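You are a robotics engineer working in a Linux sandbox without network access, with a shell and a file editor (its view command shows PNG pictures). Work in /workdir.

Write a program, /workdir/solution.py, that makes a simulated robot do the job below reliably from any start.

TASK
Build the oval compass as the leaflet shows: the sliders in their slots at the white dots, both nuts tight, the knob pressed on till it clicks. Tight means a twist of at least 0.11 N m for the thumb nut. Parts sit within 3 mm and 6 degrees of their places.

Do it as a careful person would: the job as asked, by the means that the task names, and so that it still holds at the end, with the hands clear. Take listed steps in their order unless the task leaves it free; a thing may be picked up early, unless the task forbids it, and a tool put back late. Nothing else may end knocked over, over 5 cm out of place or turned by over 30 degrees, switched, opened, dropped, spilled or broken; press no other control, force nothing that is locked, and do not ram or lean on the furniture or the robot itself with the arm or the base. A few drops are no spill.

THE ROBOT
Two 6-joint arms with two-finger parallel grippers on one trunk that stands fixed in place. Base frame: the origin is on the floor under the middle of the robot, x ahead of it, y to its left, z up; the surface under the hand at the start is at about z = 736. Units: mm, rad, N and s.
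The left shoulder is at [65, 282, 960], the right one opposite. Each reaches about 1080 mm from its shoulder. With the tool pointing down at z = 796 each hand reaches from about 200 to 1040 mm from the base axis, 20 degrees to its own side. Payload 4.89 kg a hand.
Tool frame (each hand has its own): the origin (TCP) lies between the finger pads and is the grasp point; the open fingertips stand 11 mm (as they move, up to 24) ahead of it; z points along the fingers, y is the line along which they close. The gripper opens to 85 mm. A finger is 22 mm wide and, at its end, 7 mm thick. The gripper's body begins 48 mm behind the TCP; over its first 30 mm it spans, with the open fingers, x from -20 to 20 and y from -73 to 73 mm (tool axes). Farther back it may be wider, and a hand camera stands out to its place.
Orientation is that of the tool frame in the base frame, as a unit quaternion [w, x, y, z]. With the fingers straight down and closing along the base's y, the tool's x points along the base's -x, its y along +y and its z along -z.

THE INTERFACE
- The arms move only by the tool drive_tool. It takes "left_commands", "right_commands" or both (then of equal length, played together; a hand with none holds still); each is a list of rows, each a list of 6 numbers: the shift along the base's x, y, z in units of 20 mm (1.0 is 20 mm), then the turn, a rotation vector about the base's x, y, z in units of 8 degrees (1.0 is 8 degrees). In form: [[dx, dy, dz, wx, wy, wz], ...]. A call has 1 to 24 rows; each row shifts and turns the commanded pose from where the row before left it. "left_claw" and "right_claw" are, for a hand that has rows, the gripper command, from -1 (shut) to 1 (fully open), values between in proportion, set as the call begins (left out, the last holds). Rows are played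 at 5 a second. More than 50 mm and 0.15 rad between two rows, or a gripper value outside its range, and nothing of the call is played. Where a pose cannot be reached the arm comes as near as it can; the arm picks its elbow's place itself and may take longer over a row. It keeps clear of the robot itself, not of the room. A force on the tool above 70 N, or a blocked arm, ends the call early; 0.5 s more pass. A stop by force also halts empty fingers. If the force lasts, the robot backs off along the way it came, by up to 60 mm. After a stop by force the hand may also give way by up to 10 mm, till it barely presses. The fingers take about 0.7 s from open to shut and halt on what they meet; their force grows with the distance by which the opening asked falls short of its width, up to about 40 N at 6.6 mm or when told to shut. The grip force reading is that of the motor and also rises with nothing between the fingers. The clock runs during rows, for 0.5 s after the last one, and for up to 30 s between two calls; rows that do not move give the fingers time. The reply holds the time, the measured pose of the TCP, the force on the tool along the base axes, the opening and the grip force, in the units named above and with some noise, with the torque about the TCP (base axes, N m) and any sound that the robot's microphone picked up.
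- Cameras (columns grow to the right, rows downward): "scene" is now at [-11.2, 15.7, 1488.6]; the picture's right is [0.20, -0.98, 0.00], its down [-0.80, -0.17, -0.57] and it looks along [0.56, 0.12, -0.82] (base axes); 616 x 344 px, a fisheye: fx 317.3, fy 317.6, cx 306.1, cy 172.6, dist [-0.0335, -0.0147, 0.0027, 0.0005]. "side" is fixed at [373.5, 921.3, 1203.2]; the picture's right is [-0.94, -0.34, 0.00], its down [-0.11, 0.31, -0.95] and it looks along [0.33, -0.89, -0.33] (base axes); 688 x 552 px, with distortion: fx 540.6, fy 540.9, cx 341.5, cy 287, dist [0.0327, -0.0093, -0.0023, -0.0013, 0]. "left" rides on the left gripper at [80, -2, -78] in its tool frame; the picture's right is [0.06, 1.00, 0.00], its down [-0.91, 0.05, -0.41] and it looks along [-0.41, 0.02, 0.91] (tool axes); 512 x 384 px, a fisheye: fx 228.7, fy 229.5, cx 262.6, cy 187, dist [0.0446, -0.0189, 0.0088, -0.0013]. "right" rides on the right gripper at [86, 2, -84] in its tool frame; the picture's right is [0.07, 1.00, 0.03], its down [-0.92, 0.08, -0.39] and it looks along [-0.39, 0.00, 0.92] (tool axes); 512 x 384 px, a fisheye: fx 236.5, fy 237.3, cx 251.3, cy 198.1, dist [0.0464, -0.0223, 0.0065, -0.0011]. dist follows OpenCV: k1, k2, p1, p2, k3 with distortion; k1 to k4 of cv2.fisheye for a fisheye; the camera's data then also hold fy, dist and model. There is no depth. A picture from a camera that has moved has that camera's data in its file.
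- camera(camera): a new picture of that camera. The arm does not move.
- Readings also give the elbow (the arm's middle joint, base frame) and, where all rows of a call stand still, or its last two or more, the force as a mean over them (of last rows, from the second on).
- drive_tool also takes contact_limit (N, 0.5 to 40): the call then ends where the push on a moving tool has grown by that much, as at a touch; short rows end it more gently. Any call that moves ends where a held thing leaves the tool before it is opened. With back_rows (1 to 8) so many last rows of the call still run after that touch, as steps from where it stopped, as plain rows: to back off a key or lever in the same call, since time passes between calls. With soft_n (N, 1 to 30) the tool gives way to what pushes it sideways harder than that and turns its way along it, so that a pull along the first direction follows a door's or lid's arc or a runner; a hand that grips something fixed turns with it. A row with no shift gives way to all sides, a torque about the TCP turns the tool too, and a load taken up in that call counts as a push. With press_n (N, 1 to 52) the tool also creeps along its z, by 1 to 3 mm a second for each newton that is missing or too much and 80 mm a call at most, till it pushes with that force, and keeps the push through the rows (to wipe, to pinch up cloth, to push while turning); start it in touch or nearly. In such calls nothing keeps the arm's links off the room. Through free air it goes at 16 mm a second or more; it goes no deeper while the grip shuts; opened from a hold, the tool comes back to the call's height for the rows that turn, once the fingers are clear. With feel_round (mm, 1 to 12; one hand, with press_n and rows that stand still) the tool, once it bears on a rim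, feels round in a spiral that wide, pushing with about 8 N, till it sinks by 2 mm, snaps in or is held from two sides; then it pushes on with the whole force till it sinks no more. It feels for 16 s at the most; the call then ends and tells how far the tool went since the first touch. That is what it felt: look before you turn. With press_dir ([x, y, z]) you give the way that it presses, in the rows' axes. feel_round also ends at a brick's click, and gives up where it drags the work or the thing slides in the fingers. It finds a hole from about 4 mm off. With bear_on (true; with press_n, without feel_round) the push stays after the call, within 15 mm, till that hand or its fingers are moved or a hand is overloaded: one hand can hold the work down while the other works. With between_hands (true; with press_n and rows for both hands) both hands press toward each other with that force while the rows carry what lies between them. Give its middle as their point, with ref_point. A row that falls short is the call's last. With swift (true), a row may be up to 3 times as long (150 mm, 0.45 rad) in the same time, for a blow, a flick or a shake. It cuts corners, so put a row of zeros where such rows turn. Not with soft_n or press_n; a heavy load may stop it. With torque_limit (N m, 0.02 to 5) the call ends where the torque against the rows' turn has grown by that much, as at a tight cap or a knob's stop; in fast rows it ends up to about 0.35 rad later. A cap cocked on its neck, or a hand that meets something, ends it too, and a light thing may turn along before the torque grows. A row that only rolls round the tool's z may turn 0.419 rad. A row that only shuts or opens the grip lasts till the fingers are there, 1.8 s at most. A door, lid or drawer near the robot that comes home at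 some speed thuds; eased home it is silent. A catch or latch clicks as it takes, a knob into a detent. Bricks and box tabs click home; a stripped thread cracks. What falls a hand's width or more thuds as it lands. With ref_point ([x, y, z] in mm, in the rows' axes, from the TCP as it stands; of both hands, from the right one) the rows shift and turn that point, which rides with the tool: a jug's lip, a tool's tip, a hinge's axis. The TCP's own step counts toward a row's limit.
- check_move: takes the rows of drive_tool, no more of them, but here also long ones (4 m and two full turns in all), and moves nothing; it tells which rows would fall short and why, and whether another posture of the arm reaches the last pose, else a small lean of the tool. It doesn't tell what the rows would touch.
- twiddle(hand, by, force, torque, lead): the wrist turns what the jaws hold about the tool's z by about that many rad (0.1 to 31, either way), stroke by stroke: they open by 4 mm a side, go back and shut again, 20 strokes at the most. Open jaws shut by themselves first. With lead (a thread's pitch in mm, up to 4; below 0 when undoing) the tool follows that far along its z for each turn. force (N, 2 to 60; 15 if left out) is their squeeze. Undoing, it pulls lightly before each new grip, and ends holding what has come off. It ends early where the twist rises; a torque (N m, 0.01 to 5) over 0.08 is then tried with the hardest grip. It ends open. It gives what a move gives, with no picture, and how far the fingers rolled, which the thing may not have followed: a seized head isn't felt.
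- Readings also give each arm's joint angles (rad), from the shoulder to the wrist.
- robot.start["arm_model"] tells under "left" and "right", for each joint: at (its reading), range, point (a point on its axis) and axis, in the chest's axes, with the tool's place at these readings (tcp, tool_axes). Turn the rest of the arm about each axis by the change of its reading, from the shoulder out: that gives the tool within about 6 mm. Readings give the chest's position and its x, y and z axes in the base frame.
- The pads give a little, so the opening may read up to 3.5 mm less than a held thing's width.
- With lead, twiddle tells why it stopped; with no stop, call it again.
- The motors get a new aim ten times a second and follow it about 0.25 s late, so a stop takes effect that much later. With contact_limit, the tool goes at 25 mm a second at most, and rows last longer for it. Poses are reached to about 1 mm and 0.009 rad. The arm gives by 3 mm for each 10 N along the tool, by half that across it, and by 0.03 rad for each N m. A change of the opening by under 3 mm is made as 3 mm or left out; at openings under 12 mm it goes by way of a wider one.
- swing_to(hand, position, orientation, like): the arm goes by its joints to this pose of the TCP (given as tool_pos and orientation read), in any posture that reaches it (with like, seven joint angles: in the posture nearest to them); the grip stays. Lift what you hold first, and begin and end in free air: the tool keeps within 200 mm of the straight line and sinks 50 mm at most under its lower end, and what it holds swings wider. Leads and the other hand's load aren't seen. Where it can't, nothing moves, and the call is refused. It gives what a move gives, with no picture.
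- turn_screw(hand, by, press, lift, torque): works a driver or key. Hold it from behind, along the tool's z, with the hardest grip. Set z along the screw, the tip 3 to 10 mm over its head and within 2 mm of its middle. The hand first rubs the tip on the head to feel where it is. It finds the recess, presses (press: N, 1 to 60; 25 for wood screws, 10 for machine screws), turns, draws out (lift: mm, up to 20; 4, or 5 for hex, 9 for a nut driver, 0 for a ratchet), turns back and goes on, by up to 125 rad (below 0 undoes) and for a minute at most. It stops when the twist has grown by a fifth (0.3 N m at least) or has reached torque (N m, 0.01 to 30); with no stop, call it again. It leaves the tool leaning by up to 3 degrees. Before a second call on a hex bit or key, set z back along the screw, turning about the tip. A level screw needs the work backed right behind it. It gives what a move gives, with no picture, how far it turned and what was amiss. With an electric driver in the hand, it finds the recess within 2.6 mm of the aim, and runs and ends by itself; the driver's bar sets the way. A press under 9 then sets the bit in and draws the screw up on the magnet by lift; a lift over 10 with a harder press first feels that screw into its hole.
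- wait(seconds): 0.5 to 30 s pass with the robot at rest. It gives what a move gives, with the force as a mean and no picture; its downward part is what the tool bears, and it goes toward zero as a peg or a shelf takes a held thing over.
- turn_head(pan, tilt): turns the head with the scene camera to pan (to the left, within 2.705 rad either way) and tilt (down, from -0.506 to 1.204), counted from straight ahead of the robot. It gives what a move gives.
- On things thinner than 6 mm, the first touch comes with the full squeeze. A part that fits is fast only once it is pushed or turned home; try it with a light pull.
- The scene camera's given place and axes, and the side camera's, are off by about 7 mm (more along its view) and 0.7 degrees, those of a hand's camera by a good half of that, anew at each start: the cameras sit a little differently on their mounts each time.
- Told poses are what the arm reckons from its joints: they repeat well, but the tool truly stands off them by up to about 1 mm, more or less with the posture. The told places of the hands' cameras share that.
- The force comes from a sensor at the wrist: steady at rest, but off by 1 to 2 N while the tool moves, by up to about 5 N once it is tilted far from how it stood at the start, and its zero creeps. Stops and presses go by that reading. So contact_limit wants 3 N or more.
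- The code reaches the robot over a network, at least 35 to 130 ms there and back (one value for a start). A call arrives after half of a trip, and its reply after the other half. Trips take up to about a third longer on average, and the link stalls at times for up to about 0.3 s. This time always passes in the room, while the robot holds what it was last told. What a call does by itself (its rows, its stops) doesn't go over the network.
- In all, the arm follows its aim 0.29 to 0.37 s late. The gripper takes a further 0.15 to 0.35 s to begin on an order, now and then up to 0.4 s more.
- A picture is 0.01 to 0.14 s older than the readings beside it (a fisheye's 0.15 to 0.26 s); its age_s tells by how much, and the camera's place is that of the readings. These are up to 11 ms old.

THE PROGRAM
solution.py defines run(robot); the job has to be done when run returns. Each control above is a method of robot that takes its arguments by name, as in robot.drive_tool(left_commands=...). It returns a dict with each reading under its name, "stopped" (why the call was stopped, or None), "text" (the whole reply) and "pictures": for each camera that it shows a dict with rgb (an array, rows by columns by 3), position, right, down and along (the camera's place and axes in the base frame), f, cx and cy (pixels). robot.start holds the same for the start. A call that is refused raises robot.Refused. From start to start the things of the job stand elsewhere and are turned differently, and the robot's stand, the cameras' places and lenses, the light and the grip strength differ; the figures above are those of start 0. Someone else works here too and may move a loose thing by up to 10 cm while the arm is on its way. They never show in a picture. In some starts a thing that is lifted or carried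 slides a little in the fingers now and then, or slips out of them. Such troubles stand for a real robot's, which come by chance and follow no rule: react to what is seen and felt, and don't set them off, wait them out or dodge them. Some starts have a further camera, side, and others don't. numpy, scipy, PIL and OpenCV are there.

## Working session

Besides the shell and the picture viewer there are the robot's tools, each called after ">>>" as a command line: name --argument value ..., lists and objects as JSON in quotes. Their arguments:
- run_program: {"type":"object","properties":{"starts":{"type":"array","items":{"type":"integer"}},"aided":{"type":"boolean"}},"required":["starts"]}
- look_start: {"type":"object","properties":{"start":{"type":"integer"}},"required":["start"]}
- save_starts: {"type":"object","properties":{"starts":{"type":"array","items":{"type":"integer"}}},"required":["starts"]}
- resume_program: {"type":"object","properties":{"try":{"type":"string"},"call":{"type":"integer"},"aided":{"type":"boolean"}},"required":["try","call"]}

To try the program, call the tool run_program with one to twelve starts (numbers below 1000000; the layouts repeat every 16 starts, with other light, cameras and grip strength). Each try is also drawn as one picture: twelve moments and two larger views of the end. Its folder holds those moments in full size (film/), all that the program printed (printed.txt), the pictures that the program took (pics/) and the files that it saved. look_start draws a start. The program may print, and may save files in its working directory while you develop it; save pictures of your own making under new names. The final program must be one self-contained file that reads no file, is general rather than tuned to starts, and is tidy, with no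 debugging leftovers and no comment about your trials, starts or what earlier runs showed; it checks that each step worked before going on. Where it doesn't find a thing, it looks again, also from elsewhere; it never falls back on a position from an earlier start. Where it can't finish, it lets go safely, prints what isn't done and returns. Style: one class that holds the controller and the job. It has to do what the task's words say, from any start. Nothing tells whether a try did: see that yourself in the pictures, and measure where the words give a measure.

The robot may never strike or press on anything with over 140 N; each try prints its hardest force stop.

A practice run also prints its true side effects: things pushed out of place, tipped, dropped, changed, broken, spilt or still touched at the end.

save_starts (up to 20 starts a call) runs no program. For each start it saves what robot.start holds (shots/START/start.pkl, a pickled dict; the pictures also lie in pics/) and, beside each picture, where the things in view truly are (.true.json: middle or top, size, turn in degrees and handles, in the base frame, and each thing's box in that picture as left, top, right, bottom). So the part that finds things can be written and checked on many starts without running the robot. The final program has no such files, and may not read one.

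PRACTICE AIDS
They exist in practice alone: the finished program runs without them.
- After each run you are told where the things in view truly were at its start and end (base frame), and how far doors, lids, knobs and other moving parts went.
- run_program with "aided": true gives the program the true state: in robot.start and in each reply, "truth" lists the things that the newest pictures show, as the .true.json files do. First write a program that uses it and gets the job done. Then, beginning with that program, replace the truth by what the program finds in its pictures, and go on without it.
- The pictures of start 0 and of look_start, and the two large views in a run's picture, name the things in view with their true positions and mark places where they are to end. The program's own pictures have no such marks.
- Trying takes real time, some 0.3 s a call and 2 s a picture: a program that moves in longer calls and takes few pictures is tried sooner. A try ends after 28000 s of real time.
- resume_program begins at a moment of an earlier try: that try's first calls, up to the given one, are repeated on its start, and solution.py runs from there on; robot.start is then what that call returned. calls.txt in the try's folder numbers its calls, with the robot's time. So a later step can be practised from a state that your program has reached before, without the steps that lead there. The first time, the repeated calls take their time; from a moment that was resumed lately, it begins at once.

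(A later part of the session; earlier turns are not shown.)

>>> run_program --starts '[0,1,2,4,6,7,8,9,10,11,12,13]' --aided true

```text
start 0: the program crashed; ended at 307 s after 140 calls; force stops 0; side effects: none; picture: runs/023_start0/film.png
truly, at the start (base frame, mm): slotted disc middle [915.0, 199.0, 744.0], turned -2.0 degrees; stud slider middle [778.0, 159.0, 751.0], turned -134.0 degrees; stud slider middle [506.0, 56.0, 751.0], turned 107.0 degrees; drawing arm middle [604.0, 100.0, 745.0], turned -100.0 degrees; collared pencil middle [904.0, 25.0, 792.0], turned -118.0 degrees; thumb nut middle [817.0, -25.0, 743.0], turned 115.0 degrees; thumb nut middle [631.0, -87.0, 743.0], turned -121.0 degrees; guide knob middle [686.0, 127.0, 745.0], turned -164.0 degrees; arm rest middle [786.0, 323.0, 744.0], turned -80.0 degrees; stem cap middle [719.0, 476.0, 762.0], turned -87.0 degrees; stem cap middle [763.0, 478.0, 762.0], turned -87.0 degrees; stem cap middle [717.0, 512.0, 762.0], turned -87.0 degrees; set case middle [726.0, -381.0, 740.0], turned -89.0 degrees; stem cap middle [761.0, 514.0, 762.0], turned -87.0 degrees; lead tube middle [853.0, 480.0, 778.0], turned -85.0 degrees; peg block middle [739.0, 513.0, 747.0], turned -87.0 degrees
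truly, at the end (base frame, mm): slotted disc middle [704.0, 49.0, 744.0], turned 57.0 degrees; stud slider middle [740.0, 26.0, 759.0], turned 148.0 degrees; stud slider middle [506.0, 56.0, 751.0], turned 107.0 degrees; drawing arm middle [604.0, 100.0, 745.0], turned -100.0 degrees; collared pencil middle [904.0, 25.0, 792.0], turned -118.0 degrees; thumb nut middle [817.0, -25.0, 743.0], turned 115.0 degrees; thumb nut middle [631.0, -87.0, 743.0], turned -121.0 degrees; guide knob middle [531.0, 150.0, 748.0], turned -30.0 degrees; pencil holder middle [904.0, 25.0, 755.0], turned -118.0 degrees; arm rest middle [786.0, 323.0, 744.0], turned -80.0 degrees; leaflet middle [1134.0, 189.0, 871.0], turned -89.0 degrees; stem cap middle [715.0, 548.0, 762.0], turned -87.0 degrees; stem cap middle [717.0, 512.0, 762.0], turned -87.0 degrees; stem cap middle [719.0, 476.0, 762.0], turned -87.0 degrees; peg block middle [739.0, 513.0, 747.0], turned -87.0 degrees; stem cap middle [759.0, 550.0, 762.0], turned -87.0 degrees
views 45 real 208 cpu 13
Traceback (most recent call last):
  File "solution.py", line 1749, in run
    try: b.build()
         ~~~~~~~^^
  File "solution.py", line 1676, in build
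    while steps and self.attempt(*steps[0]):
                    ~~~~~~~~~~~~^^^^^^^^^^^
  File "solution.py", line 1663, in attempt
    step(*arguments)
    ~~~~^^^^^^^^^^^^
  File "solution.py", line 1735, in f
    try: out=getattr(CompassBuilder,name)(s,*a,**k)
             ~~~~~~~~~~~~~~~~~~~~~~~~~~~~^^^^^^^^^^
  File "solution.py", line 1499, in fit_slider
    if (not any(self.see_slider(self.check(seat @ shift(x, 0, 0)), slider, seat) for x in (-12, 15))
            ~~~^^^^^^^^^^^^^^^^^^^^^^^^^^^^^^^^^^^^^^^^^^^^^^^^^^^^^^^^^^^^^^^^^^^^^^^^^^^^^^^^^^^^^
  File "solution.py", line 1499, in <genexpr>
    if (not any(self.see_slider(self.check(seat @ shift(x, 0, 0)), slider, seat) for x in (-12, 15))
                ~~~~~~~~~~~~~~~^^^^^^^^^^^^^^^^^^^^^^^^^^^^^^^^^^^^^^^^^^^^^^^^^
  File "solution.py", line 1738, in f
    s.depth-=1; s.log(name,fmt(a),'->',fmt(out),after(s,*a) if after else ''); return out
                                                ~~~~~^^^^^^
TypeError: <lambda>() takes 3 positional arguments but 4 were given

start 1: the program crashed; ended at 287 s after 139 calls; force stops 0; side effects: none; picture: runs/023_start1/film.png
truly, at the start (base frame, mm): slotted disc middle [811.0, 299.0, 745.0], turned 167.0 degrees; stud slider middle [670.0, 244.0, 751.0], turned 150.0 degrees; stud slider middle [674.0, -80.0, 751.0], turned 0.0 degrees; drawing arm middle [611.0, 103.0, 745.0], turned -84.0 degrees; collared pencil middle [931.0, 15.0, 791.0], turned -58.0 degrees; thumb nut middle [730.0, 70.0, 744.0], turned -17.0 degrees; thumb nut middle [898.0, 117.0, 744.0], turned 171.0 degrees; guide knob middle [787.0, 79.0, 746.0], turned -45.0 degrees; arm rest middle [683.0, 425.0, 745.0], turned -53.0 degrees; stem cap middle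 [622.0, 541.0, 763.0], turned -84.0 degrees; stem cap middle [666.0, 545.0, 763.0], turned -84.0 degrees; stem cap middle [618.0, 576.0, 763.0], turned -84.0 degrees; stem cap middle [662.0, 581.0, 763.0], turned -84.0 degrees; peg block middle [640.0, 579.0, 748.0], turned -84.0 degrees; stem cap middle [615.0, 612.0, 763.0], turned -84.0 degrees; stem cap middle [658.0, 617.0, 763.0], turned -84.0 degrees
truly, at the end (base frame, mm): slotted disc middle [628.0, 150.0, 745.0], turned 167.0 degrees; stud slider middle [555.0, 300.0, 751.0], turned -180.0 degrees; stud slider middle [638.0, 190.0, 759.0], turned 78.0 degrees; drawing arm middle [605.0, 0.0, 745.0], turned 0.0 degrees; collared pencil middle [931.0, 15.0, 791.0], turned -58.0 degrees; thumb nut middle [730.0, 70.0, 744.0], turned -17.0 degrees; thumb nut middle [898.0, 117.0, 744.0], turned 171.0 degrees; guide knob middle [787.0, 79.0, 746.0], turned -45.0 degrees; arm rest middle [683.0, 425.0, 745.0], turned -53.0 degrees; stem cap middle [622.0, 541.0, 763.0], turned -84.0 degrees; stem cap middle [618.0, 576.0, 763.0], turned -84.0 degrees; stem cap middle [615.0, 612.0, 763.0], turned -84.0 degrees; pencil holder middle [931.0, 15.0, 755.0], turned -58.0 degrees; stem cap middle [666.0, 545.0, 763.0], turned -84.0 degrees; stem cap middle [662.0, 581.0, 763.0], turned -84.0 degrees; peg block middle [640.0, 579.0, 748.0], turned -84.0 degrees
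views 45 real 188 cpu 12
Traceback (most recent call last):
  File "solution.py", line 1749, in run
    try: b.build()
         ~~~~~~~^^
  File "solution.py", line 1676, in build
    while steps and self.attempt(*steps[0]):
                    ~~~~~~~~~~~~^^^^^^^^^^^
  File "solution.py", line 1663, in attempt
    step(*arguments)
    ~~~~^^^^^^^^^^^^
  File "solution.py", line 1735, in f
    try: out=getattr(CompassBuilder,name)(s,*a,**k)
             ~~~~~~~~~~~~~~~~~~~~~~~~~~~~^^^^^^^^^^
  File "solution.py", line 1499, in fit_slider
    if (not any(self.see_slider(self.check(seat @ shift(x, 0, 0)), slider, seat) for x in (-12, 15))
            ~~~^^^^^^^^^^^^^^^^^^^^^^^^^^^^^^^^^^^^^^^^^^^^^^^^^^^^^^^^^^^^^^^^^^^^^^^^^^^^^^^^^^^^^
  File "solution.py", line 1499, in <genexpr>
    if (not any(self.see_slider(self.check(seat @ shift(x, 0, 0)), slider, seat) for x in (-12, 15))
                ~~~~~~~~~~~~~~~^^^^^^^^^^^^^^^^^^^^^^^^^^^^^^^^^^^^^^^^^^^^^^^^^
  File "solution.py", line 1738, in f
    s.depth-=1; s.log(name,fmt(a),'->',fmt(out),after(s,*a) if after else ''); return out
                                                ~~~~~^^^^^^
TypeError: <lambda>() takes 3 positional arguments but 4 were given

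start 2: the program crashed; ended at 268 s after 125 calls; force stops 0; side effects: none; picture: runs/023_start2/film.png
truly, at the start (base frame, mm): slotted disc middle [912.0, 114.0, 755.0], turned -94.0 degrees; stud slider middle [769.0, -45.0, 761.0], turned 61.0 degrees; stud slider middle [711.0, -157.0, 761.0], turned 137.0 degrees; drawing arm middle [662.0, 82.0, 755.0], turned -150.0 degrees; collared pencil middle [1048.0, -105.0, 802.0], turned -90.0 degrees; thumb nut middle [807.0, -86.0, 754.0], turned 167.0 degrees; thumb nut middle [902.0, -179.0, 754.0], turned -63.0 degrees; guide knob middle [788.0, 30.0, 756.0], turned 55.0 degrees; set case middle [726.0, -456.0, 751.0], turned -100.0 degrees; set case middle [740.0, -563.0, 751.0], turned -93.0 degrees; case lid middle [936.0, -458.0, 754.0], turned -90.0 degrees
truly, at the end (base frame, mm): slotted disc middle [630.0, 151.0, 755.0], turned -94.0 degrees; stud slider middle [769.0, -45.0, 761.0], turned 61.0 degrees; stud slider middle [589.0, 154.0, 770.0], turned -3.0 degrees; drawing arm middle [633.0, 29.0, 755.0], turned -178.0 degrees; collared pencil middle [1048.0, -105.0, 802.0], turned -90.0 degrees; thumb nut middle [807.0, -86.0, 754.0], turned 167.0 degrees; thumb nut middle [902.0, -179.0, 754.0], turned -63.0 degrees; guide knob middle [788.0, 30.0, 756.0], turned 55.0 degrees; arm rest middle [849.0, 299.0, 756.0], turned -83.0 degrees; stem cap middle [790.0, 419.0, 773.0], turned -56.0 degrees; stem cap middle [770.0, 449.0, 773.0], turned -56.0 degrees; stem cap middle [750.0, 479.0, 773.0], turned -56.0 degrees; stem cap middle [827.0, 444.0, 773.0], turned -56.0 degrees; peg block middle [788.0, 461.0, 758.0], turned -56.0 degrees; stem cap middle [807.0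, 473.0, 773.0], turned -56.0 degrees; stem cap middle [787.0, 503.0, 773.0], turned -56.0 degrees
disc: the arm left the fingers
views 43 real 183 cpu 12
Traceback (most recent call last):
  File "solution.py", line 1749, in run
    try: b.build()
         ~~~~~~~^^
  File "solution.py", line 1676, in build
    while steps and self.attempt(*steps[0]):
                    ~~~~~~~~~~~~^^^^^^^^^^^
  File "solution.py", line 1663, in attempt
    step(*arguments)
    ~~~~^^^^^^^^^^^^
  File "solution.py", line 1735, in f
    try: out=getattr(CompassBuilder,name)(s,*a,**k)
             ~~~~~~~~~~~~~~~~~~~~~~~~~~~~^^^^^^^^^^
  File "solution.py", line 1499, in fit_slider
    if (not any(self.see_slider(self.check(seat @ shift(x, 0, 0)), slider, seat) for x in (-12, 15))
            ~~~^^^^^^^^^^^^^^^^^^^^^^^^^^^^^^^^^^^^^^^^^^^^^^^^^^^^^^^^^^^^^^^^^^^^^^^^^^^^^^^^^^^^^
  File "solution.py", line 1499, in <genexpr>
    if (not any(self.see_slider(self.check(seat @ shift(x, 0, 0)), slider, seat) for x in (-12, 15))
                ~~~~~~~~~~~~~~~^^^^^^^^^^^^^^^^^^^^^^^^^^^^^^^^^^^^^^^^^^^^^^^^^
  File "solution.py", line 1738, in f
    s.depth-=1; s.log(name,fmt(a),'->',fmt(out),after(s,*a) if after else ''); return out
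                                                ~~~~~^^^^^^
TypeError: <lambda>() takes 3 positional arguments but 4 were given

start 4: the program crashed; ended at 271 s after 131 calls; force stops 0; side effects: none; picture: runs/023_start4/film.png
truly, at the start (base frame, mm): slotted disc middle [929.0, 183.0, 746.0], turned -69.0 degrees; stud slider middle [893.0, 20.0, 752.0], turned 40.0 degrees; stud slider middle [849.0, -106.0, 752.0], turned 139.0 degrees; drawing arm middle [738.0, 336.0, 753.0], turned -74.0 degrees; collared pencil middle [1024.0, -67.0, 787.0], turned -5.0 degrees; thumb nut middle [797.0, 109.0, 745.0], turned -39.0 degrees; thumb nut middle [827.0, 16.0, 745.0], turned -56.0 degrees; guide knob middle [886.0, -51.0, 747.0], turned 83.0 degrees; arm rest middle [793.0, 417.0, 747.0], turned -62.0 degrees; set case middle [807.0, -383.0, 743.0], turned -90.0 degrees; set case middle [808.0, -470.0, 743.0], turned -90.0 degrees; stem cap middle [830.0, 595.0, 765.0], turned -31.0 degrees; lead tube middle [958.0, 496.0, 777.0], turned -149.0 degrees; stem cap middle [799.0, 613.0, 765.0], turned -31.0 degrees; lead tube middle [936.0, 532.0, 777.0], turned -149.0 degrees; stem cap middle [768.0, 631.0, 765.0], turned -31.0 degrees
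truly, at the end (base frame, mm): slotted disc middle [683.0, 98.0, 746.0], turned -70.0 degrees; stud slider middle [893.0, 20.0, 752.0], turned 40.0 degrees; stud slider middle [648.0, 85.0, 759.0], turned -160.0 degrees; drawing arm middle [738.0, 336.0, 753.0], turned -74.0 degrees; collared pencil middle [1024.0, -67.0, 787.0], turned -5.0 degrees; thumb nut middle [756.0, -50.0, 745.0], turned -61.0 degrees; thumb nut middle [827.0, 16.0, 745.0], turned -56.0 degrees; guide knob middle [886.0, -51.0, 747.0], turned 83.0 degrees; arm rest middle [793.0, 417.0, 747.0], turned -62.0 degrees; pencil holder middle [1024.0, -67.0, 755.0], turned -116.0 degrees; stem cap middle [768.0, 631.0, 765.0], turned -31.0 degrees; stem cap middle [799.0, 613.0, 765.0], turned -31.0 degrees; stem cap middle [791.0, 669.0, 765.0], turned -31.0 degrees
first slider: the jaws did not close on the slider
views 45 real 191 cpu 13
Traceback (most recent call last):
  File "solution.py", line 1749, in run
    try: b.build()
         ~~~~~~~^^
  File "solution.py", line 1676, in build
    while steps and self.attempt(*steps[0]):
                    ~~~~~~~~~~~~^^^^^^^^^^^
  File "solution.py", line 1663, in attempt
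    step(*arguments)
    ~~~~^^^^^^^^^^^^
  File "solution.py", line 1735, in f
    try: out=getattr(CompassBuilder,name)(s,*a,**k)
             ~~~~~~~~~~~~~~~~~~~~~~~~~~~~^^^^^^^^^^
  File "solution.py", line 1499, in fit_slider
    if (not any(self.see_slider(self.check(seat @ shift(x, 0, 0)), slider, seat) for x in (-12, 15))
            ~~~^^^^^^^^^^^^^^^^^^^^^^^^^^^^^^^^^^^^^^^^^^^^^^^^^^^^^^^^^^^^^^^^^^^^^^^^^^^^^^^^^^^^^
  File "solution.py", line 1499, in <genexpr>
    if (not any(self.see_slider(self.check(seat @ shift(x, 0, 0)), slider, seat) for x in (-12, 15))
                ~~~~~~~~~~~~~~~^^^^^^^^^^^^^^^^^^^^^^^^^^^^^^^^^^^^^^^^^^^^^^^^^
  File "solution.py", line 1738, in f
    s.depth-=1; s.log(name,fmt(a),'->',fmt(out),after(s,*a) if after else ''); return out
                                                ~~~~~^^^^^^
TypeError: <lambda>() takes 3 positional arguments but 4 were given

start 6: the program crashed; ended at 290 s after 137 calls; force stops 0; side effects: none; picture: runs/023_start6/film.png
truly, at the start (base frame, mm): slotted disc middle [811.0, 50.0, 755.0], turned -11.0 degrees; stud slider middle [571.0, -112.0, 761.0], turned 165.0 degrees; stud slider middle [629.0, -62.0, 761.0], turned -48.0 degrees; drawing arm middle [856.0, 54.0, 772.0], turned 7.0 degrees; collared pencil middle [866.0, -135.0, 803.0], turned -109.0 degrees; thumb nut middle [688.0, -79.0, 754.0], turned 180.0 degrees; thumb nut middle [711.0, -137.0, 754.0], turned 169.0 degrees; guide knob middle [700.0, 4.0, 756.0], turned -11.0 degrees; set case middle [680.0, -486.0, 751.0], turned -89.0 degrees; stem cap middle [598.0, 446.0, 773.0], turned -97.0 degrees; arm rest middle [777.0, 290.0, 755.0], turned -109.0 degrees; stem cap middle [646.0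, 476.0, 773.0], turned -97.0 degrees; stem cap middle [603.0, 482.0, 773.0], turned -97.0 degrees; set case middle [682.0, -573.0, 751.0], turned -89.0 degrees; peg block middle [624.0, 479.0, 758.0], turned -97.0 degrees; stem cap middle [651.0, 512.0, 773.0], turned -97.0 degrees
truly, at the end (base frame, mm): slotted disc middle [656.0, 50.0, 755.0], turned -11.0 degrees; stud slider middle [571.0, -112.0, 761.0], turned 165.0 degrees; stud slider middle [648.0, 8.0, 770.0], turned 78.0 degrees; drawing arm middle [655.0, 200.0, 755.0], turned 0.0 degrees; collared pencil middle [866.0, -135.0, 803.0], turned -109.0 degrees; thumb nut middle [688.0, -79.0, 754.0], turned 180.0 degrees; thumb nut middle [711.0, -137.0, 754.0], turned 169.0 degrees; guide knob middle [505.0, 1.0, 759.0], turned 14.0 degrees; pencil holder middle [866.0, -135.0, 765.0], turned -109.0 degrees; arm rest middle [777.0, 290.0, 755.0], turned -109.0 degrees; stem cap middle [603.0, 482.0, 773.0], turned -97.0 degrees; stem cap middle [598.0, 446.0, 773.0], turned -97.0 degrees; stem cap middle [651.0, 512.0, 773.0], turned -97.0 degrees; stem cap middle [646.0, 476.0, 773.0], turned -97.0 degrees; peg block middle [624.0, 479.0, 758.0], turned -97.0 degrees; stem cap middle [642.0, 441.0, 773.0], turned -97.0 degrees
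views 45 real 199 cpu 13
Traceback (most recent call last):
  File "solution.py", line 1749, in run
    try: b.build()
         ~~~~~~~^^
  File "solution.py", line 1676, in build
    while steps and self.attempt(*steps[0]):
                    ~~~~~~~~~~~~^^^^^^^^^^^
  File "solution.py", line 1663, in attempt
    step(*arguments)
    ~~~~^^^^^^^^^^^^
  File "solution.py", line 1735, in f
    try: out=getattr(CompassBuilder,name)(s,*a,**k)
             ~~~~~~~~~~~~~~~~~~~~~~~~~~~~^^^^^^^^^^
  File "solution.py", line 1499, in fit_slider
    if (not any(self.see_slider(self.check(seat @ shift(x, 0, 0)), slider, seat) for x in (-12, 15))
            ~~~^^^^^^^^^^^^^^^^^^^^^^^^^^^^^^^^^^^^^^^^^^^^^^^^^^^^^^^^^^^^^^^^^^^^^^^^^^^^^^^^^^^^^
  File "solution.py", line 1499, in <genexpr>
    if (not any(self.see_slider(self.check(seat @ shift(x, 0, 0)), slider, seat) for x in (-12, 15))
                ~~~~~~~~~~~~~~~^^^^^^^^^^^^^^^^^^^^^^^^^^^^^^^^^^^^^^^^^^^^^^^^^
  File "solution.py", line 1738, in f
    s.depth-=1; s.log(name,fmt(a),'->',fmt(out),after(s,*a) if after else ''); return out
                                                ~~~~~^^^^^^
TypeError: <lambda>() takes 3 positional arguments but 4 were given

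start 7: the program crashed; ended at 267 s after 129 calls; force stops 0; side effects: none; picture: runs/023_start7/film.png
truly, at the start (base frame, mm): slotted disc middle [881.0, -47.0, 748.0], turned 151.0 degrees; stud slider middle [840.0, -321.0, 755.0], turned -75.0 degrees; stud slider middle [661.0, -180.0, 755.0], turned -137.0 degrees; drawing arm middle [771.0, 12.0, 758.0], turned 152.0 degrees; collared pencil middle [949.0, -315.0, 794.0], turned -83.0 degrees; thumb nut middle [836.0, -230.0, 747.0], turned -112.0 degrees; thumb nut middle [1005.0, -148.0, 747.0], turned 57.0 degrees; guide knob middle [888.0, -315.0, 749.0], turned -86.0 degrees
truly, at the end (base frame, mm): slotted disc middle [730.0, -26.0, 748.0], turned 151.0 degrees; stud slider middle [750.0, 11.0, 763.0], turned 63.0 degrees; stud slider middle [661.0, -180.0, 755.0], turned -137.0 degrees; drawing arm middle [656.0, 100.0, 749.0], turned -150.0 degrees; collared pencil middle [949.0, -315.0, 794.0], turned -83.0 degrees; thumb nut middle [836.0, -230.0, 747.0], turned -112.0 degrees; thumb nut middle [1005.0, -148.0, 747.0], turned 57.0 degrees; guide knob middle [888.0, -315.0, 749.0], turned -86.0 degrees; arm rest middle [884.0, 100.0, 749.0], turned -116.0 degrees; stem cap middle [875.0, 267.0, 767.0], turned -114.0 degrees; stem cap middle [835.0, 284.0, 767.0], turned -114.0 degrees; stem cap middle [890.0, 300.0, 767.0], turned -114.0 degrees; lead tube middle [1000.0, 247.0, 782.0], turned -71.0 degrees; peg block middle [869.0, 308.0, 752.0], turned -114.0 degrees; stem cap middle [849.0, 317.0, 767.0], turned -114.0 degrees; stem cap middle [904.0, 333.0, 767.0], turned -114.0 degrees
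views 43 real 182 cpu 12
Traceback (most recent call last):
  File "solution.py", line 1749, in run
    try: b.build()
         ~~~~~~~^^
  File "solution.py", line 1676, in build
    while steps and self.attempt(*steps[0]):
                    ~~~~~~~~~~~~^^^^^^^^^^^
  File "solution.py", line 1663, in attempt
    step(*arguments)
    ~~~~^^^^^^^^^^^^
  File "solution.py", line 1735, in f
    try: out=getattr(CompassBuilder,name)(s,*a,**k)
             ~~~~~~~~~~~~~~~~~~~~~~~~~~~~^^^^^^^^^^
  File "solution.py", line 1499, in fit_slider
    if (not any(self.see_slider(self.check(seat @ shift(x, 0, 0)), slider, seat) for x in (-12, 15))
            ~~~^^^^^^^^^^^^^^^^^^^^^^^^^^^^^^^^^^^^^^^^^^^^^^^^^^^^^^^^^^^^^^^^^^^^^^^^^^^^^^^^^^^^^
  File "solution.py", line 1499, in <genexpr>
    if (not any(self.see_slider(self.check(seat @ shift(x, 0, 0)), slider, seat) for x in (-12, 15))
                ~~~~~~~~~~~~~~~^^^^^^^^^^^^^^^^^^^^^^^^^^^^^^^^^^^^^^^^^^^^^^^^^
  File "solution.py", line 1738, in f
    s.depth-=1; s.log(name,fmt(a),'->',fmt(out),after(s,*a) if after else ''); return out
                                                ~~~~~^^^^^^
TypeError: <lambda>() takes 3 positional arguments but 4 were given

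start 8: the program crashed; ended at 244 s after 119 calls; force stops 0; side effects: none; picture: runs/023_start8/film.png
truly, at the start (base frame, mm): slotted disc middle [846.0, 107.0, 743.0], turned -137.0 degrees; stud slider middle [869.0, -54.0, 750.0], turned 35.0 degrees; stud slider middle [699.0, -215.0, 750.0], turned 33.0 degrees; drawing arm middle [750.0, 104.0, 747.0], turned -77.0 degrees; collared pencil middle [928.0, -157.0, 790.0], turned -78.0 degrees; thumb nut middle [772.0, -56.0, 742.0], turned 144.0 degrees; thumb nut middle [802.0, -182.0, 742.0], turned -51.0 degrees; guide knob middle [588.0, 65.0, 744.0], turned 87.0 degrees; set case middle [650.0, -448.0, 740.0], turned -84.0 degrees; arm rest middle [813.0, 322.0, 743.0], turned -76.0 degrees; stem cap middle [724.0, 450.0, 762.0], turned -131.0 degrees; stem cap middle [691.0, 479.0, 762.0], turned -131.0 degrees; stem cap middle [748.0, 477.0, 762.0], turned -131.0 degrees; set case middle [662.0, -549.0, 740.0], turned -95.0 degrees; stem cap middle [714.0, 506.0, 762.0], turned -131.0 degrees; peg block middle [731.0, 492.0, 747.0], turned -131.0 degrees
truly, at the end (base frame, mm): slotted disc middle [721.0, 56.0, 743.0], turned -137.0 degrees; stud slider middle [869.0, -54.0, 750.0], turned 35.0 degrees; stud slider middle [692.0, 86.0, 758.0], turned -48.0 degrees; drawing arm middle [672.0, 183.0, 744.0], turned -7.0 degrees; collared pencil middle [928.0, -157.0, 790.0], turned -78.0 degrees; thumb nut middle [772.0, -56.0, 742.0], turned 144.0 degrees; thumb nut middle [802.0, -182.0, 742.0], turned -51.0 degrees; guide knob middle [588.0, 65.0, 744.0], turned 87.0 degrees; arm rest middle [813.0, 322.0, 743.0], turned -76.0 degrees; pencil holder middle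 [928.0, -157.0, 754.0], turned -78.0 degrees; stem cap middle [691.0, 479.0, 762.0], turned -131.0 degrees; stem cap middle [724.0, 450.0, 762.0], turned -131.0 degrees; leaflet middle [1128.0, 68.0, 875.0], turned -95.0 degrees; stem cap middle [714.0, 506.0, 762.0], turned -131.0 degrees; stem cap middle [738.0, 533.0, 762.0], turned -131.0 degrees; stem cap middle [748.0, 477.0, 762.0], turned -131.0 degrees
disc: the arm left the fingers
disc: the disc left the fingers
views 42 real 167 cpu 12
Traceback (most recent call last):
  File "solution.py", line 1749, in run
    try: b.build()
         ~~~~~~~^^
  File "solution.py", line 1676, in build
    while steps and self.attempt(*steps[0]):
                    ~~~~~~~~~~~~^^^^^^^^^^^
  File "solution.py", line 1663, in attempt
    step(*arguments)
    ~~~~^^^^^^^^^^^^
  File "solution.py", line 1735, in f
    try: out=getattr(CompassBuilder,name)(s,*a,**k)
             ~~~~~~~~~~~~~~~~~~~~~~~~~~~~^^^^^^^^^^
  File "solution.py", line 1499, in fit_slider
    if (not any(self.see_slider(self.check(seat @ shift(x, 0, 0)), slider, seat) for x in (-12, 15))
            ~~~^^^^^^^^^^^^^^^^^^^^^^^^^^^^^^^^^^^^^^^^^^^^^^^^^^^^^^^^^^^^^^^^^^^^^^^^^^^^^^^^^^^^^
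  File "solution.py", line 1499, in <genexpr>
    if (not any(self.see_slider(self.check(seat @ shift(x, 0, 0)), slider, seat) for x in (-12, 15))
                ~~~~~~~~~~~~~~~^^^^^^^^^^^^^^^^^^^^^^^^^^^^^^^^^^^^^^^^^^^^^^^^^
  File "solution.py", line 1738, in f
    s.depth-=1; s.log(name,fmt(a),'->',fmt(out),after(s,*a) if after else ''); return out
                                                ~~~~~^^^^^^
TypeError: <lambda>() takes 3 positional arguments but 4 were given

start 9: the program crashed; ended at 254 s after 124 calls; force stops 0; side effects: none; picture: runs/023_start9/film.png
truly, at the start (base frame, mm): slotted disc middle [499.0, 215.0, 752.0], turned 152.0 degrees; stud slider middle [671.0, 161.0, 758.0], turned -10.0 degrees; stud slider middle [797.0, 106.0, 758.0], turned 165.0 degrees; drawing arm middle [852.0, 235.0, 753.0], turned -70.0 degrees; collared pencil middle [844.0, 54.0, 795.0], turned -71.0 degrees; thumb nut middle [524.0, 69.0, 751.0], turned -105.0 degrees; thumb nut middle [705.0, 3.0, 751.0], turned -104.0 degrees; guide knob middle [640.0, 218.0, 753.0], turned 5.0 degrees; arm rest middle [662.0, 413.0, 753.0], turned -82.0 degrees; stem cap middle [597.0, 577.0, 772.0], turned -88.0 degrees; stem cap middle [553.0, 575.0, 772.0], turned -88.0 degrees; stem cap middle [596.0, 613.0, 772.0], turned -88.0 degrees; stem cap middle [552.0, 611.0, 772.0], turned -88.0 degrees; peg block middle [574.0, 612.0, 757.0], turned -88.0 degrees; set case middle [685.0, -339.0, 750.0], turned -84.0 degrees; stem cap middle [595.0, 649.0, 772.0], turned -88.0 degrees
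truly, at the end (base frame, mm): slotted disc middle [577.0, 100.0, 752.0], turned 152.0 degrees; stud slider middle [595.0, 133.0, 766.0], turned 64.0 degrees; stud slider middle [797.0, 106.0, 758.0], turned 165.0 degrees; drawing arm middle [852.0, 235.0, 753.0], turned -70.0 degrees; collared pencil middle [844.0, 54.0, 795.0], turned -71.0 degrees; thumb nut middle [506.0, -101.0, 751.0], turned -106.0 degrees; thumb nut middle [705.0, 3.0, 751.0], turned -104.0 degrees; guide knob middle [640.0, 218.0, 753.0], turned 5.0 degrees; pencil holder middle [844.0, 54.0, 762.0], turned -71.0 degrees; arm rest middle [662.0, 413.0, 753.0], turned -82.0 degrees; stem cap middle [553.0, 575.0, 772.0], turned -88.0 degrees; stem cap middle [552.0, 611.0, 772.0], turned -88.0 degrees; stem cap middle [551.0, 647.0, 772.0], turned -88.0 degrees; stem cap middle [597.0, 577.0, 772.0], turned -88.0 degrees; stem cap middle [596.0, 613.0, 772.0], turned -88.0 degrees; peg block middle [574.0, 612.0, 757.0], turned -88.0 degrees
views 43 real 172 cpu 12
Traceback (most recent call last):
  File "solution.py", line 1749, in run
    try: b.build()
         ~~~~~~~^^
  File "solution.py", line 1676, in build
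    while steps and self.attempt(*steps[0]):
                    ~~~~~~~~~~~~^^^^^^^^^^^
  File "solution.py", line 1663, in attempt
    step(*arguments)
    ~~~~^^^^^^^^^^^^
  File "solution.py", line 1735, in f
    try: out=getattr(CompassBuilder,name)(s,*a,**k)
             ~~~~~~~~~~~~~~~~~~~~~~~~~~~~^^^^^^^^^^
  File "solution.py", line 1499, in fit_slider
    if (not any(self.see_slider(self.check(seat @ shift(x, 0, 0)), slider, seat) for x in (-12, 15))
            ~~~^^^^^^^^^^^^^^^^^^^^^^^^^^^^^^^^^^^^^^^^^^^^^^^^^^^^^^^^^^^^^^^^^^^^^^^^^^^^^^^^^^^^^
  File "solution.py", line 1499, in <genexpr>
    if (not any(self.see_slider(self.check(seat @ shift(x, 0, 0)), slider, seat) for x in (-12, 15))
                ~~~~~~~~~~~~~~~^^^^^^^^^^^^^^^^^^^^^^^^^^^^^^^^^^^^^^^^^^^^^^^^^
  File "solution.py", line 1738, in f
    s.depth-=1; s.log(name,fmt(a),'->',fmt(out),after(s,*a) if after else ''); return out
                                                ~~~~~^^^^^^
TypeError: <lambda>() takes 3 positional arguments but 4 were given

start 10: the program crashed; ended at 276 s after 137 calls; force stops 0; side effects: none; picture: runs/023_start10/film.png
truly, at the start (base frame, mm): slotted disc middle [820.0, 2.0, 750.0], turned -106.0 degrees; stud slider middle [758.0, -121.0, 756.0], turned -167.0 degrees; stud slider middle [757.0, -229.0, 756.0], turned -90.0 degrees; drawing arm middle [775.0, 212.0, 750.0], turned 152.0 degrees; collared pencil middle [834.0, -122.0, 793.0], turned -103.0 degrees; thumb nut middle [572.0, -34.0, 749.0], turned 83.0 degrees; thumb nut middle [655.0, -34.0, 749.0], turned 163.0 degrees; guide knob middle [636.0, -85.0, 751.0], turned -173.0 degrees; set case middle [640.0, -448.0, 747.0], turned -93.0 degrees; pencil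 holder middle [834.0, -122.0, 759.0], turned -103.0 degrees; set case middle [590.0, -562.0, 747.0], turned -86.0 degrees; case lid middle [824.0, -510.0, 750.0], turned -98.0 degrees; lead tube middle [802.0, 418.0, 780.0], turned -74.0 degrees; arm rest middle [855.0, 332.0, 751.0], turned -69.0 degrees; stem cap middle [666.0, 478.0, 769.0], turned -92.0 degrees; stem cap middle [710.0, 477.0, 769.0], turned -92.0 degrees
truly, at the end (base frame, mm): slotted disc middle [706.0, 49.0, 750.0], turned -108.0 degrees; stud slider middle [670.0, 61.0, 763.0], turned 161.0 degrees; stud slider middle [757.0, -229.0, 756.0], turned -90.0 degrees; drawing arm middle [775.0, 212.0, 750.0], turned 152.0 degrees; collared pencil middle [834.0, -122.0, 793.0], turned -103.0 degrees; thumb nut middle [572.0, -34.0, 749.0], turned 83.0 degrees; thumb nut middle [555.0, 49.0, 749.0], turned 136.0 degrees; guide knob middle [636.0, -85.0, 751.0], turned -173.0 degrees; pencil holder middle [834.0, -122.0, 759.0], turned -103.0 degrees; leaflet middle [1057.0, 13.0, 878.0], turned -98.0 degrees; set case middle [590.0, -562.0, 747.0], turned -86.0 degrees; arm rest middle [855.0, 332.0, 751.0], turned -69.0 degrees; set case middle [640.0, -448.0, 747.0], turned -93.0 degrees; lead tube middle [802.0, 418.0, 780.0], turned -74.0 degrees; lead tube middle [842.0, 429.0, 780.0], turned -74.0 degrees; lead tube middle [791.0, 460.0, 780.0], turned -74.0 degrees
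disc: the fingers met something on their way to the disc
views 46 real 189 cpu 13
Traceback (most recent call last):
  File "solution.py", line 1749, in run
    try: b.build()
         ~~~~~~~^^
  File "solution.py", line 1676, in build
    while steps and self.attempt(*steps[0]):
                    ~~~~~~~~~~~~^^^^^^^^^^^
  File "solution.py", line 1663, in attempt
    step(*arguments)
    ~~~~^^^^^^^^^^^^
  File "solution.py", line 1735, in f
    try: out=getattr(CompassBuilder,name)(s,*a,**k)
             ~~~~~~~~~~~~~~~~~~~~~~~~~~~~^^^^^^^^^^
  File "solution.py", line 1499, in fit_slider
    if (not any(self.see_slider(self.check(seat @ shift(x, 0, 0)), slider, seat) for x in (-12, 15))
            ~~~^^^^^^^^^^^^^^^^^^^^^^^^^^^^^^^^^^^^^^^^^^^^^^^^^^^^^^^^^^^^^^^^^^^^^^^^^^^^^^^^^^^^^
  File "solution.py", line 1499, in <genexpr>
    if (not any(self.see_slider(self.check(seat @ shift(x, 0, 0)), slider, seat) for x in (-12, 15))
                ~~~~~~~~~~~~~~~^^^^^^^^^^^^^^^^^^^^^^^^^^^^^^^^^^^^^^^^^^^^^^^^^
  File "solution.py", line 1738, in f
    s.depth-=1; s.log(name,fmt(a),'->',fmt(out),after(s,*a) if after else ''); return out
                                                ~~~~~^^^^^^
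TypeError: <lambda>() takes 3 positional arguments but 4 were given

start 11: the program crashed; ended at 263 s after 124 calls; force stops 0; side effects: none; picture: runs/023_start11/film.png
truly, at the start (base frame, mm): slotted disc middle [814.0, 137.0, 749.0], turned -135.0 degrees; stud slider middle [774.0, -172.0, 755.0], turned -129.0 degrees; stud slider middle [588.0, -128.0, 755.0], turned 103.0 degrees; drawing arm middle [769.0, -5.0, 754.0], turned -92.0 degrees; collared pencil middle [938.0, -41.0, 796.0], turned -109.0 degrees; thumb nut middle [730.0, -16.0, 748.0], turned -155.0 degrees; thumb nut middle [843.0, -72.0, 748.0], turned -149.0 degrees; guide knob middle [584.0, 19.0, 750.0], turned 52.0 degrees; arm rest middle [802.0, 364.0, 749.0], turned -93.0 degrees; set case middle [747.0, -406.0, 745.0], turned -92.0 degrees; stem cap middle [627.0, 476.0, 767.0], turned -123.0 degrees; lead tube middle [776.0, 482.0, 778.0], turned -31.0 degrees; lead tube middle [813.0, 460.0, 778.0], turned -31.0 degrees; stem cap middle [647.0, 506.0, 767.0], turned -123.0 degrees; stem cap middle [590.0, 500.0, 767.0], turned -123.0 degrees; lead tube middle [797.0, 518.0, 778.0], turned -31.0 degrees
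truly, at the end (base frame, mm): slotted disc middle [657.0, 125.0, 749.0], turned -134.0 degrees; stud slider middle [625.0, 155.0, 764.0], turned 139.0 degrees; stud slider middle [588.0, -128.0, 755.0], turned 103.0 degrees; drawing arm middle [629.0, -75.0, 749.0], turned -30.0 degrees; collared pencil middle [938.0, -41.0, 796.0], turned -109.0 degrees; thumb nut middle [730.0, -16.0, 748.0], turned -155.0 degrees; thumb nut middle [843.0, -72.0, 748.0], turned -149.0 degrees; guide knob middle [584.0, 19.0, 750.0], turned 52.0 degrees; arm rest middle [802.0, 364.0, 749.0], turned -93.0 degrees; stem cap middle [590.0, 500.0, 767.0], turned -123.0 degrees; stem cap middle [610.0, 530.0, 767.0], turned -123.0 degrees; stem cap middle [627.0, 476.0, 767.0], turned -123.0 degrees; stem cap middle [630.0, 560.0, 767.0], turned -123.0 degrees; lead tube middle [813.0, 460.0, 778.0], turned -31.0 degrees; stem cap middle [647.0, 506.0, 767.0], turned -123.0 degrees; peg block middle [628.0, 518.0, 752.0], turned -123.0 degrees
views 43 real 183 cpu 12
Traceback (most recent call last):
  File "solution.py", line 1749, in run
    try: b.build()
         ~~~~~~~^^
  File "solution.py", line 1676, in build
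    while steps and self.attempt(*steps[0]):
                    ~~~~~~~~~~~~^^^^^^^^^^^
  File "solution.py", line 1663, in attempt
    step(*arguments)
    ~~~~^^^^^^^^^^^^
  File "solution.py", line 1735, in f
    try: out=getattr(CompassBuilder,name)(s,*a,**k)
             ~~~~~~~~~~~~~~~~~~~~~~~~~~~~^^^^^^^^^^
  File "solution.py", line 1499, in fit_slider
    if (not any(self.see_slider(self.check(seat @ shift(x, 0, 0)), slider, seat) for x in (-12, 15))
            ~~~^^^^^^^^^^^^^^^^^^^^^^^^^^^^^^^^^^^^^^^^^^^^^^^^^^^^^^^^^^^^^^^^^^^^^^^^^^^^^^^^^^^^^
  File "solution.py", line 1499, in <genexpr>
    if (not any(self.see_slider(self.check(seat @ shift(x, 0, 0)), slider, seat) for x in (-12, 15))
                ~~~~~~~~~~~~~~~^^^^^^^^^^^^^^^^^^^^^^^^^^^^^^^^^^^^^^^^^^^^^^^^^
  File "solution.py", line 1738, in f
    s.depth-=1; s.log(name,fmt(a),'->',fmt(out),after(s,*a) if after else ''); return out
                                                ~~~~~^^^^^^
TypeError: <lambda>() takes 3 positional arguments but 4 were given

start 12: the program crashed; ended at 307 s after 146 calls; force stops 0; side effects: none; picture: runs/023_start12/film.png
truly, at the start (base frame, mm): slotted disc middle [891.0, 87.0, 740.0], turned -39.0 degrees; stud slider middle [674.0, 38.0, 746.0], turned -86.0 degrees; stud slider middle [789.0, -214.0, 746.0], turned -49.0 degrees; drawing arm middle [830.0, 21.0, 752.0], turned -117.0 degrees; collared pencil middle [874.0, -156.0, 786.0], turned -89.0 degrees; thumb nut middle [634.0, -53.0, 739.0], turned -54.0 degrees; thumb nut middle [867.0, -262.0, 739.0], turned 83.0 degrees; guide knob middle [687.0, -54.0, 741.0], turned 55.0 degrees; stem cap middle [662.0, 398.0, 758.0], turned -46.0 degrees; arm rest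 middle [775.0, 314.0, 740.0], turned -98.0 degrees; set case middle [710.0, -479.0, 736.0], turned -85.0 degrees; stem cap middle [637.0, 424.0, 758.0], turned -46.0 degrees; stem cap middle [694.0, 429.0, 758.0], turned -46.0 degrees; stem cap middle [612.0, 450.0, 758.0], turned -46.0 degrees; peg block middle [653.0, 439.0, 743.0], turned -46.0 degrees; stem cap middle [669.0, 455.0, 758.0], turned -46.0 degrees
truly, at the end (base frame, mm): slotted disc middle [603.0, 177.0, 740.0], turned -68.0 degrees; stud slider middle [674.0, 38.0, 746.0], turned -86.0 degrees; stud slider middle [563.0, 161.0, 755.0], turned -159.0 degrees; drawing arm middle [754.0, -100.0, 740.0], turned -150.0 degrees; collared pencil middle [874.0, -156.0, 786.0], turned -89.0 degrees; thumb nut middle [634.0, -53.0, 739.0], turned -54.0 degrees; thumb nut middle [867.0, -262.0, 739.0], turned 83.0 degrees; guide knob middle [687.0, -54.0, 741.0], turned 55.0 degrees; stem cap middle [662.0, 398.0, 758.0], turned -46.0 degrees; stem cap middle [637.0, 424.0, 758.0], turned -46.0 degrees; arm rest middle [775.0, 314.0, 740.0], turned -98.0 degrees; stem cap middle [694.0, 429.0, 758.0], turned -46.0 degrees; stem cap middle [612.0, 450.0, 758.0], turned -46.0 degrees; peg block middle [653.0, 439.0, 743.0], turned -46.0 degrees; stem cap middle [669.0, 455.0, 758.0], turned -46.0 degrees; stem cap middle [644.0, 481.0, 758.0], turned -46.0 degrees
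first slider: the arm does not reach its aim
views 46 real 209 cpu 13
Traceback (most recent call last):
  File "solution.py", line 1749, in run
    try: b.build()
         ~~~~~~~^^
  File "solution.py", line 1676, in build
    while steps and self.attempt(*steps[0]):
                    ~~~~~~~~~~~~^^^^^^^^^^^
  File "solution.py", line 1663, in attempt
    step(*arguments)
    ~~~~^^^^^^^^^^^^
  File "solution.py", line 1735, in f
    try: out=getattr(CompassBuilder,name)(s,*a,**k)
             ~~~~~~~~~~~~~~~~~~~~~~~~~~~~^^^^^^^^^^
  File "solution.py", line 1499, in fit_slider
    if (not any(self.see_slider(self.check(seat @ shift(x, 0, 0)), slider, seat) for x in (-12, 15))
            ~~~^^^^^^^^^^^^^^^^^^^^^^^^^^^^^^^^^^^^^^^^^^^^^^^^^^^^^^^^^^^^^^^^^^^^^^^^^^^^^^^^^^^^^
  File "solution.py", line 1499, in <genexpr>
    if (not any(self.see_slider(self.check(seat @ shift(x, 0, 0)), slider, seat) for x in (-12, 15))
                ~~~~~~~~~~~~~~~^^^^^^^^^^^^^^^^^^^^^^^^^^^^^^^^^^^^^^^^^^^^^^^^^
  File "solution.py", line 1738, in f
    s.depth-=1; s.log(name,fmt(a),'->',fmt(out),after(s,*a) if after else ''); return out
                                                ~~~~~^^^^^^
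TypeError: <lambda>() takes 3 positional arguments but 4 were given

start 13: the program crashed; ended at 264 s after 126 calls; force stops 0; side effects: none; picture: runs/023_start13/film.png
truly, at the start (base frame, mm): slotted disc middle [761.0, 190.0, 753.0], turned -39.0 degrees; stud slider middle [601.0, 20.0, 760.0], turned -4.0 degrees; stud slider middle [761.0, -81.0, 760.0], turned -89.0 degrees; drawing arm middle [847.0, 231.0, 765.0], turned -2.0 degrees; collared pencil middle [881.0, -13.0, 800.0], turned -83.0 degrees; thumb nut middle [953.0, 150.0, 752.0], turned -89.0 degrees; thumb nut middle [800.0, -133.0, 752.0], turned -13.0 degrees; guide knob middle [782.0, 33.0, 754.0], turned -4.0 degrees; set case middle [811.0, -345.0, 750.0], turned -91.0 degrees; stem cap middle [716.0, 512.0, 772.0], turned -61.0 degrees; stem cap middle [699.0, 544.0, 772.0], turned -61.0 degrees; stem cap middle [755.0, 534.0, 772.0], turned -61.0 degrees; pencil holder middle [881.0, -13.0, 763.0], turned -83.0 degrees; stem cap middle [682.0, 576.0, 772.0], turned -61.0 degrees; stem cap middle [737.0, 565.0, 772.0], turned -61.0 degrees; peg block middle [718.0, 555.0, 757.0], turned -61.0 degrees
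truly, at the end (base frame, mm): slotted disc middle [652.0, 124.0, 753.0], turned -69.0 degrees; stud slider middle [601.0, 20.0, 760.0], turned -4.0 degrees; stud slider middle [613.0, 110.0, 768.0], turned -159.0 degrees; drawing arm middle [581.0, 275.0, 754.0], turned 30.0 degrees; collared pencil middle [881.0, -13.0, 800.0], turned -83.0 degrees; thumb nut middle [953.0, 150.0, 752.0], turned -89.0 degrees; thumb nut middle [800.0, -133.0, 752.0], turned -13.0 degrees; guide knob middle [782.0, 33.0, 754.0], turned -4.0 degrees; pencil holder middle [881.0, -13.0, 763.0], turned -83.0 degrees; stem cap middle [682.0, 576.0, 772.0], turned -61.0 degrees; stem cap middle [699.0, 544.0, 772.0], turned -61.0 degrees; arm rest middle [894.0, 409.0, 753.0], turned -89.0 degrees; stem cap middle [716.0, 512.0, 772.0], turned -61.0 degrees; stem cap middle [720.0, 597.0, 772.0], turned -61.0 degrees; peg block middle [718.0, 555.0, 757.0], turned -61.0 degrees; leaflet middle [1130.0, 211.0, 880.0], turned -92.0 degrees
views 43 real 180 cpu 11
Traceback (most recent call last):
  File "solution.py", line 1749, in run
    try: b.build()
         ~~~~~~~^^
  File "solution.py", line 1676, in build
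    while steps and self.attempt(*steps[0]):
                    ~~~~~~~~~~~~^^^^^^^^^^^
  File "solution.py", line 1663, in attempt
    step(*arguments)
    ~~~~^^^^^^^^^^^^
  File "solution.py", line 1735, in f
    try: out=getattr(CompassBuilder,name)(s,*a,**k)
             ~~~~~~~~~~~~~~~~~~~~~~~~~~~~^^^^^^^^^^
  File "solution.py", line 1499, in fit_slider
    if (not any(self.see_slider(self.check(seat @ shift(x, 0, 0)), slider, seat) for x in (-12, 15))
            ~~~^^^^^^^^^^^^^^^^^^^^^^^^^^^^^^^^^^^^^^^^^^^^^^^^^^^^^^^^^^^^^^^^^^^^^^^^^^^^^^^^^^^^^
  File "solution.py", line 1499, in <genexpr>
    if (not any(self.see_slider(self.check(seat @ shift(x, 0, 0)), slider, seat) for x in (-12, 15))
                ~~~~~~~~~~~~~~~^^^^^^^^^^^^^^^^^^^^^^^^^^^^^^^^^^^^^^^^^^^^^^^^^
  File "solution.py", line 1738, in f
    s.depth-=1; s.log(name,fmt(a),'->',fmt(out),after(s,*a) if after else ''); return out
                                                ~~~~~^^^^^^
TypeError: <lambda>() takes 3 positional arguments but 4 were given
```

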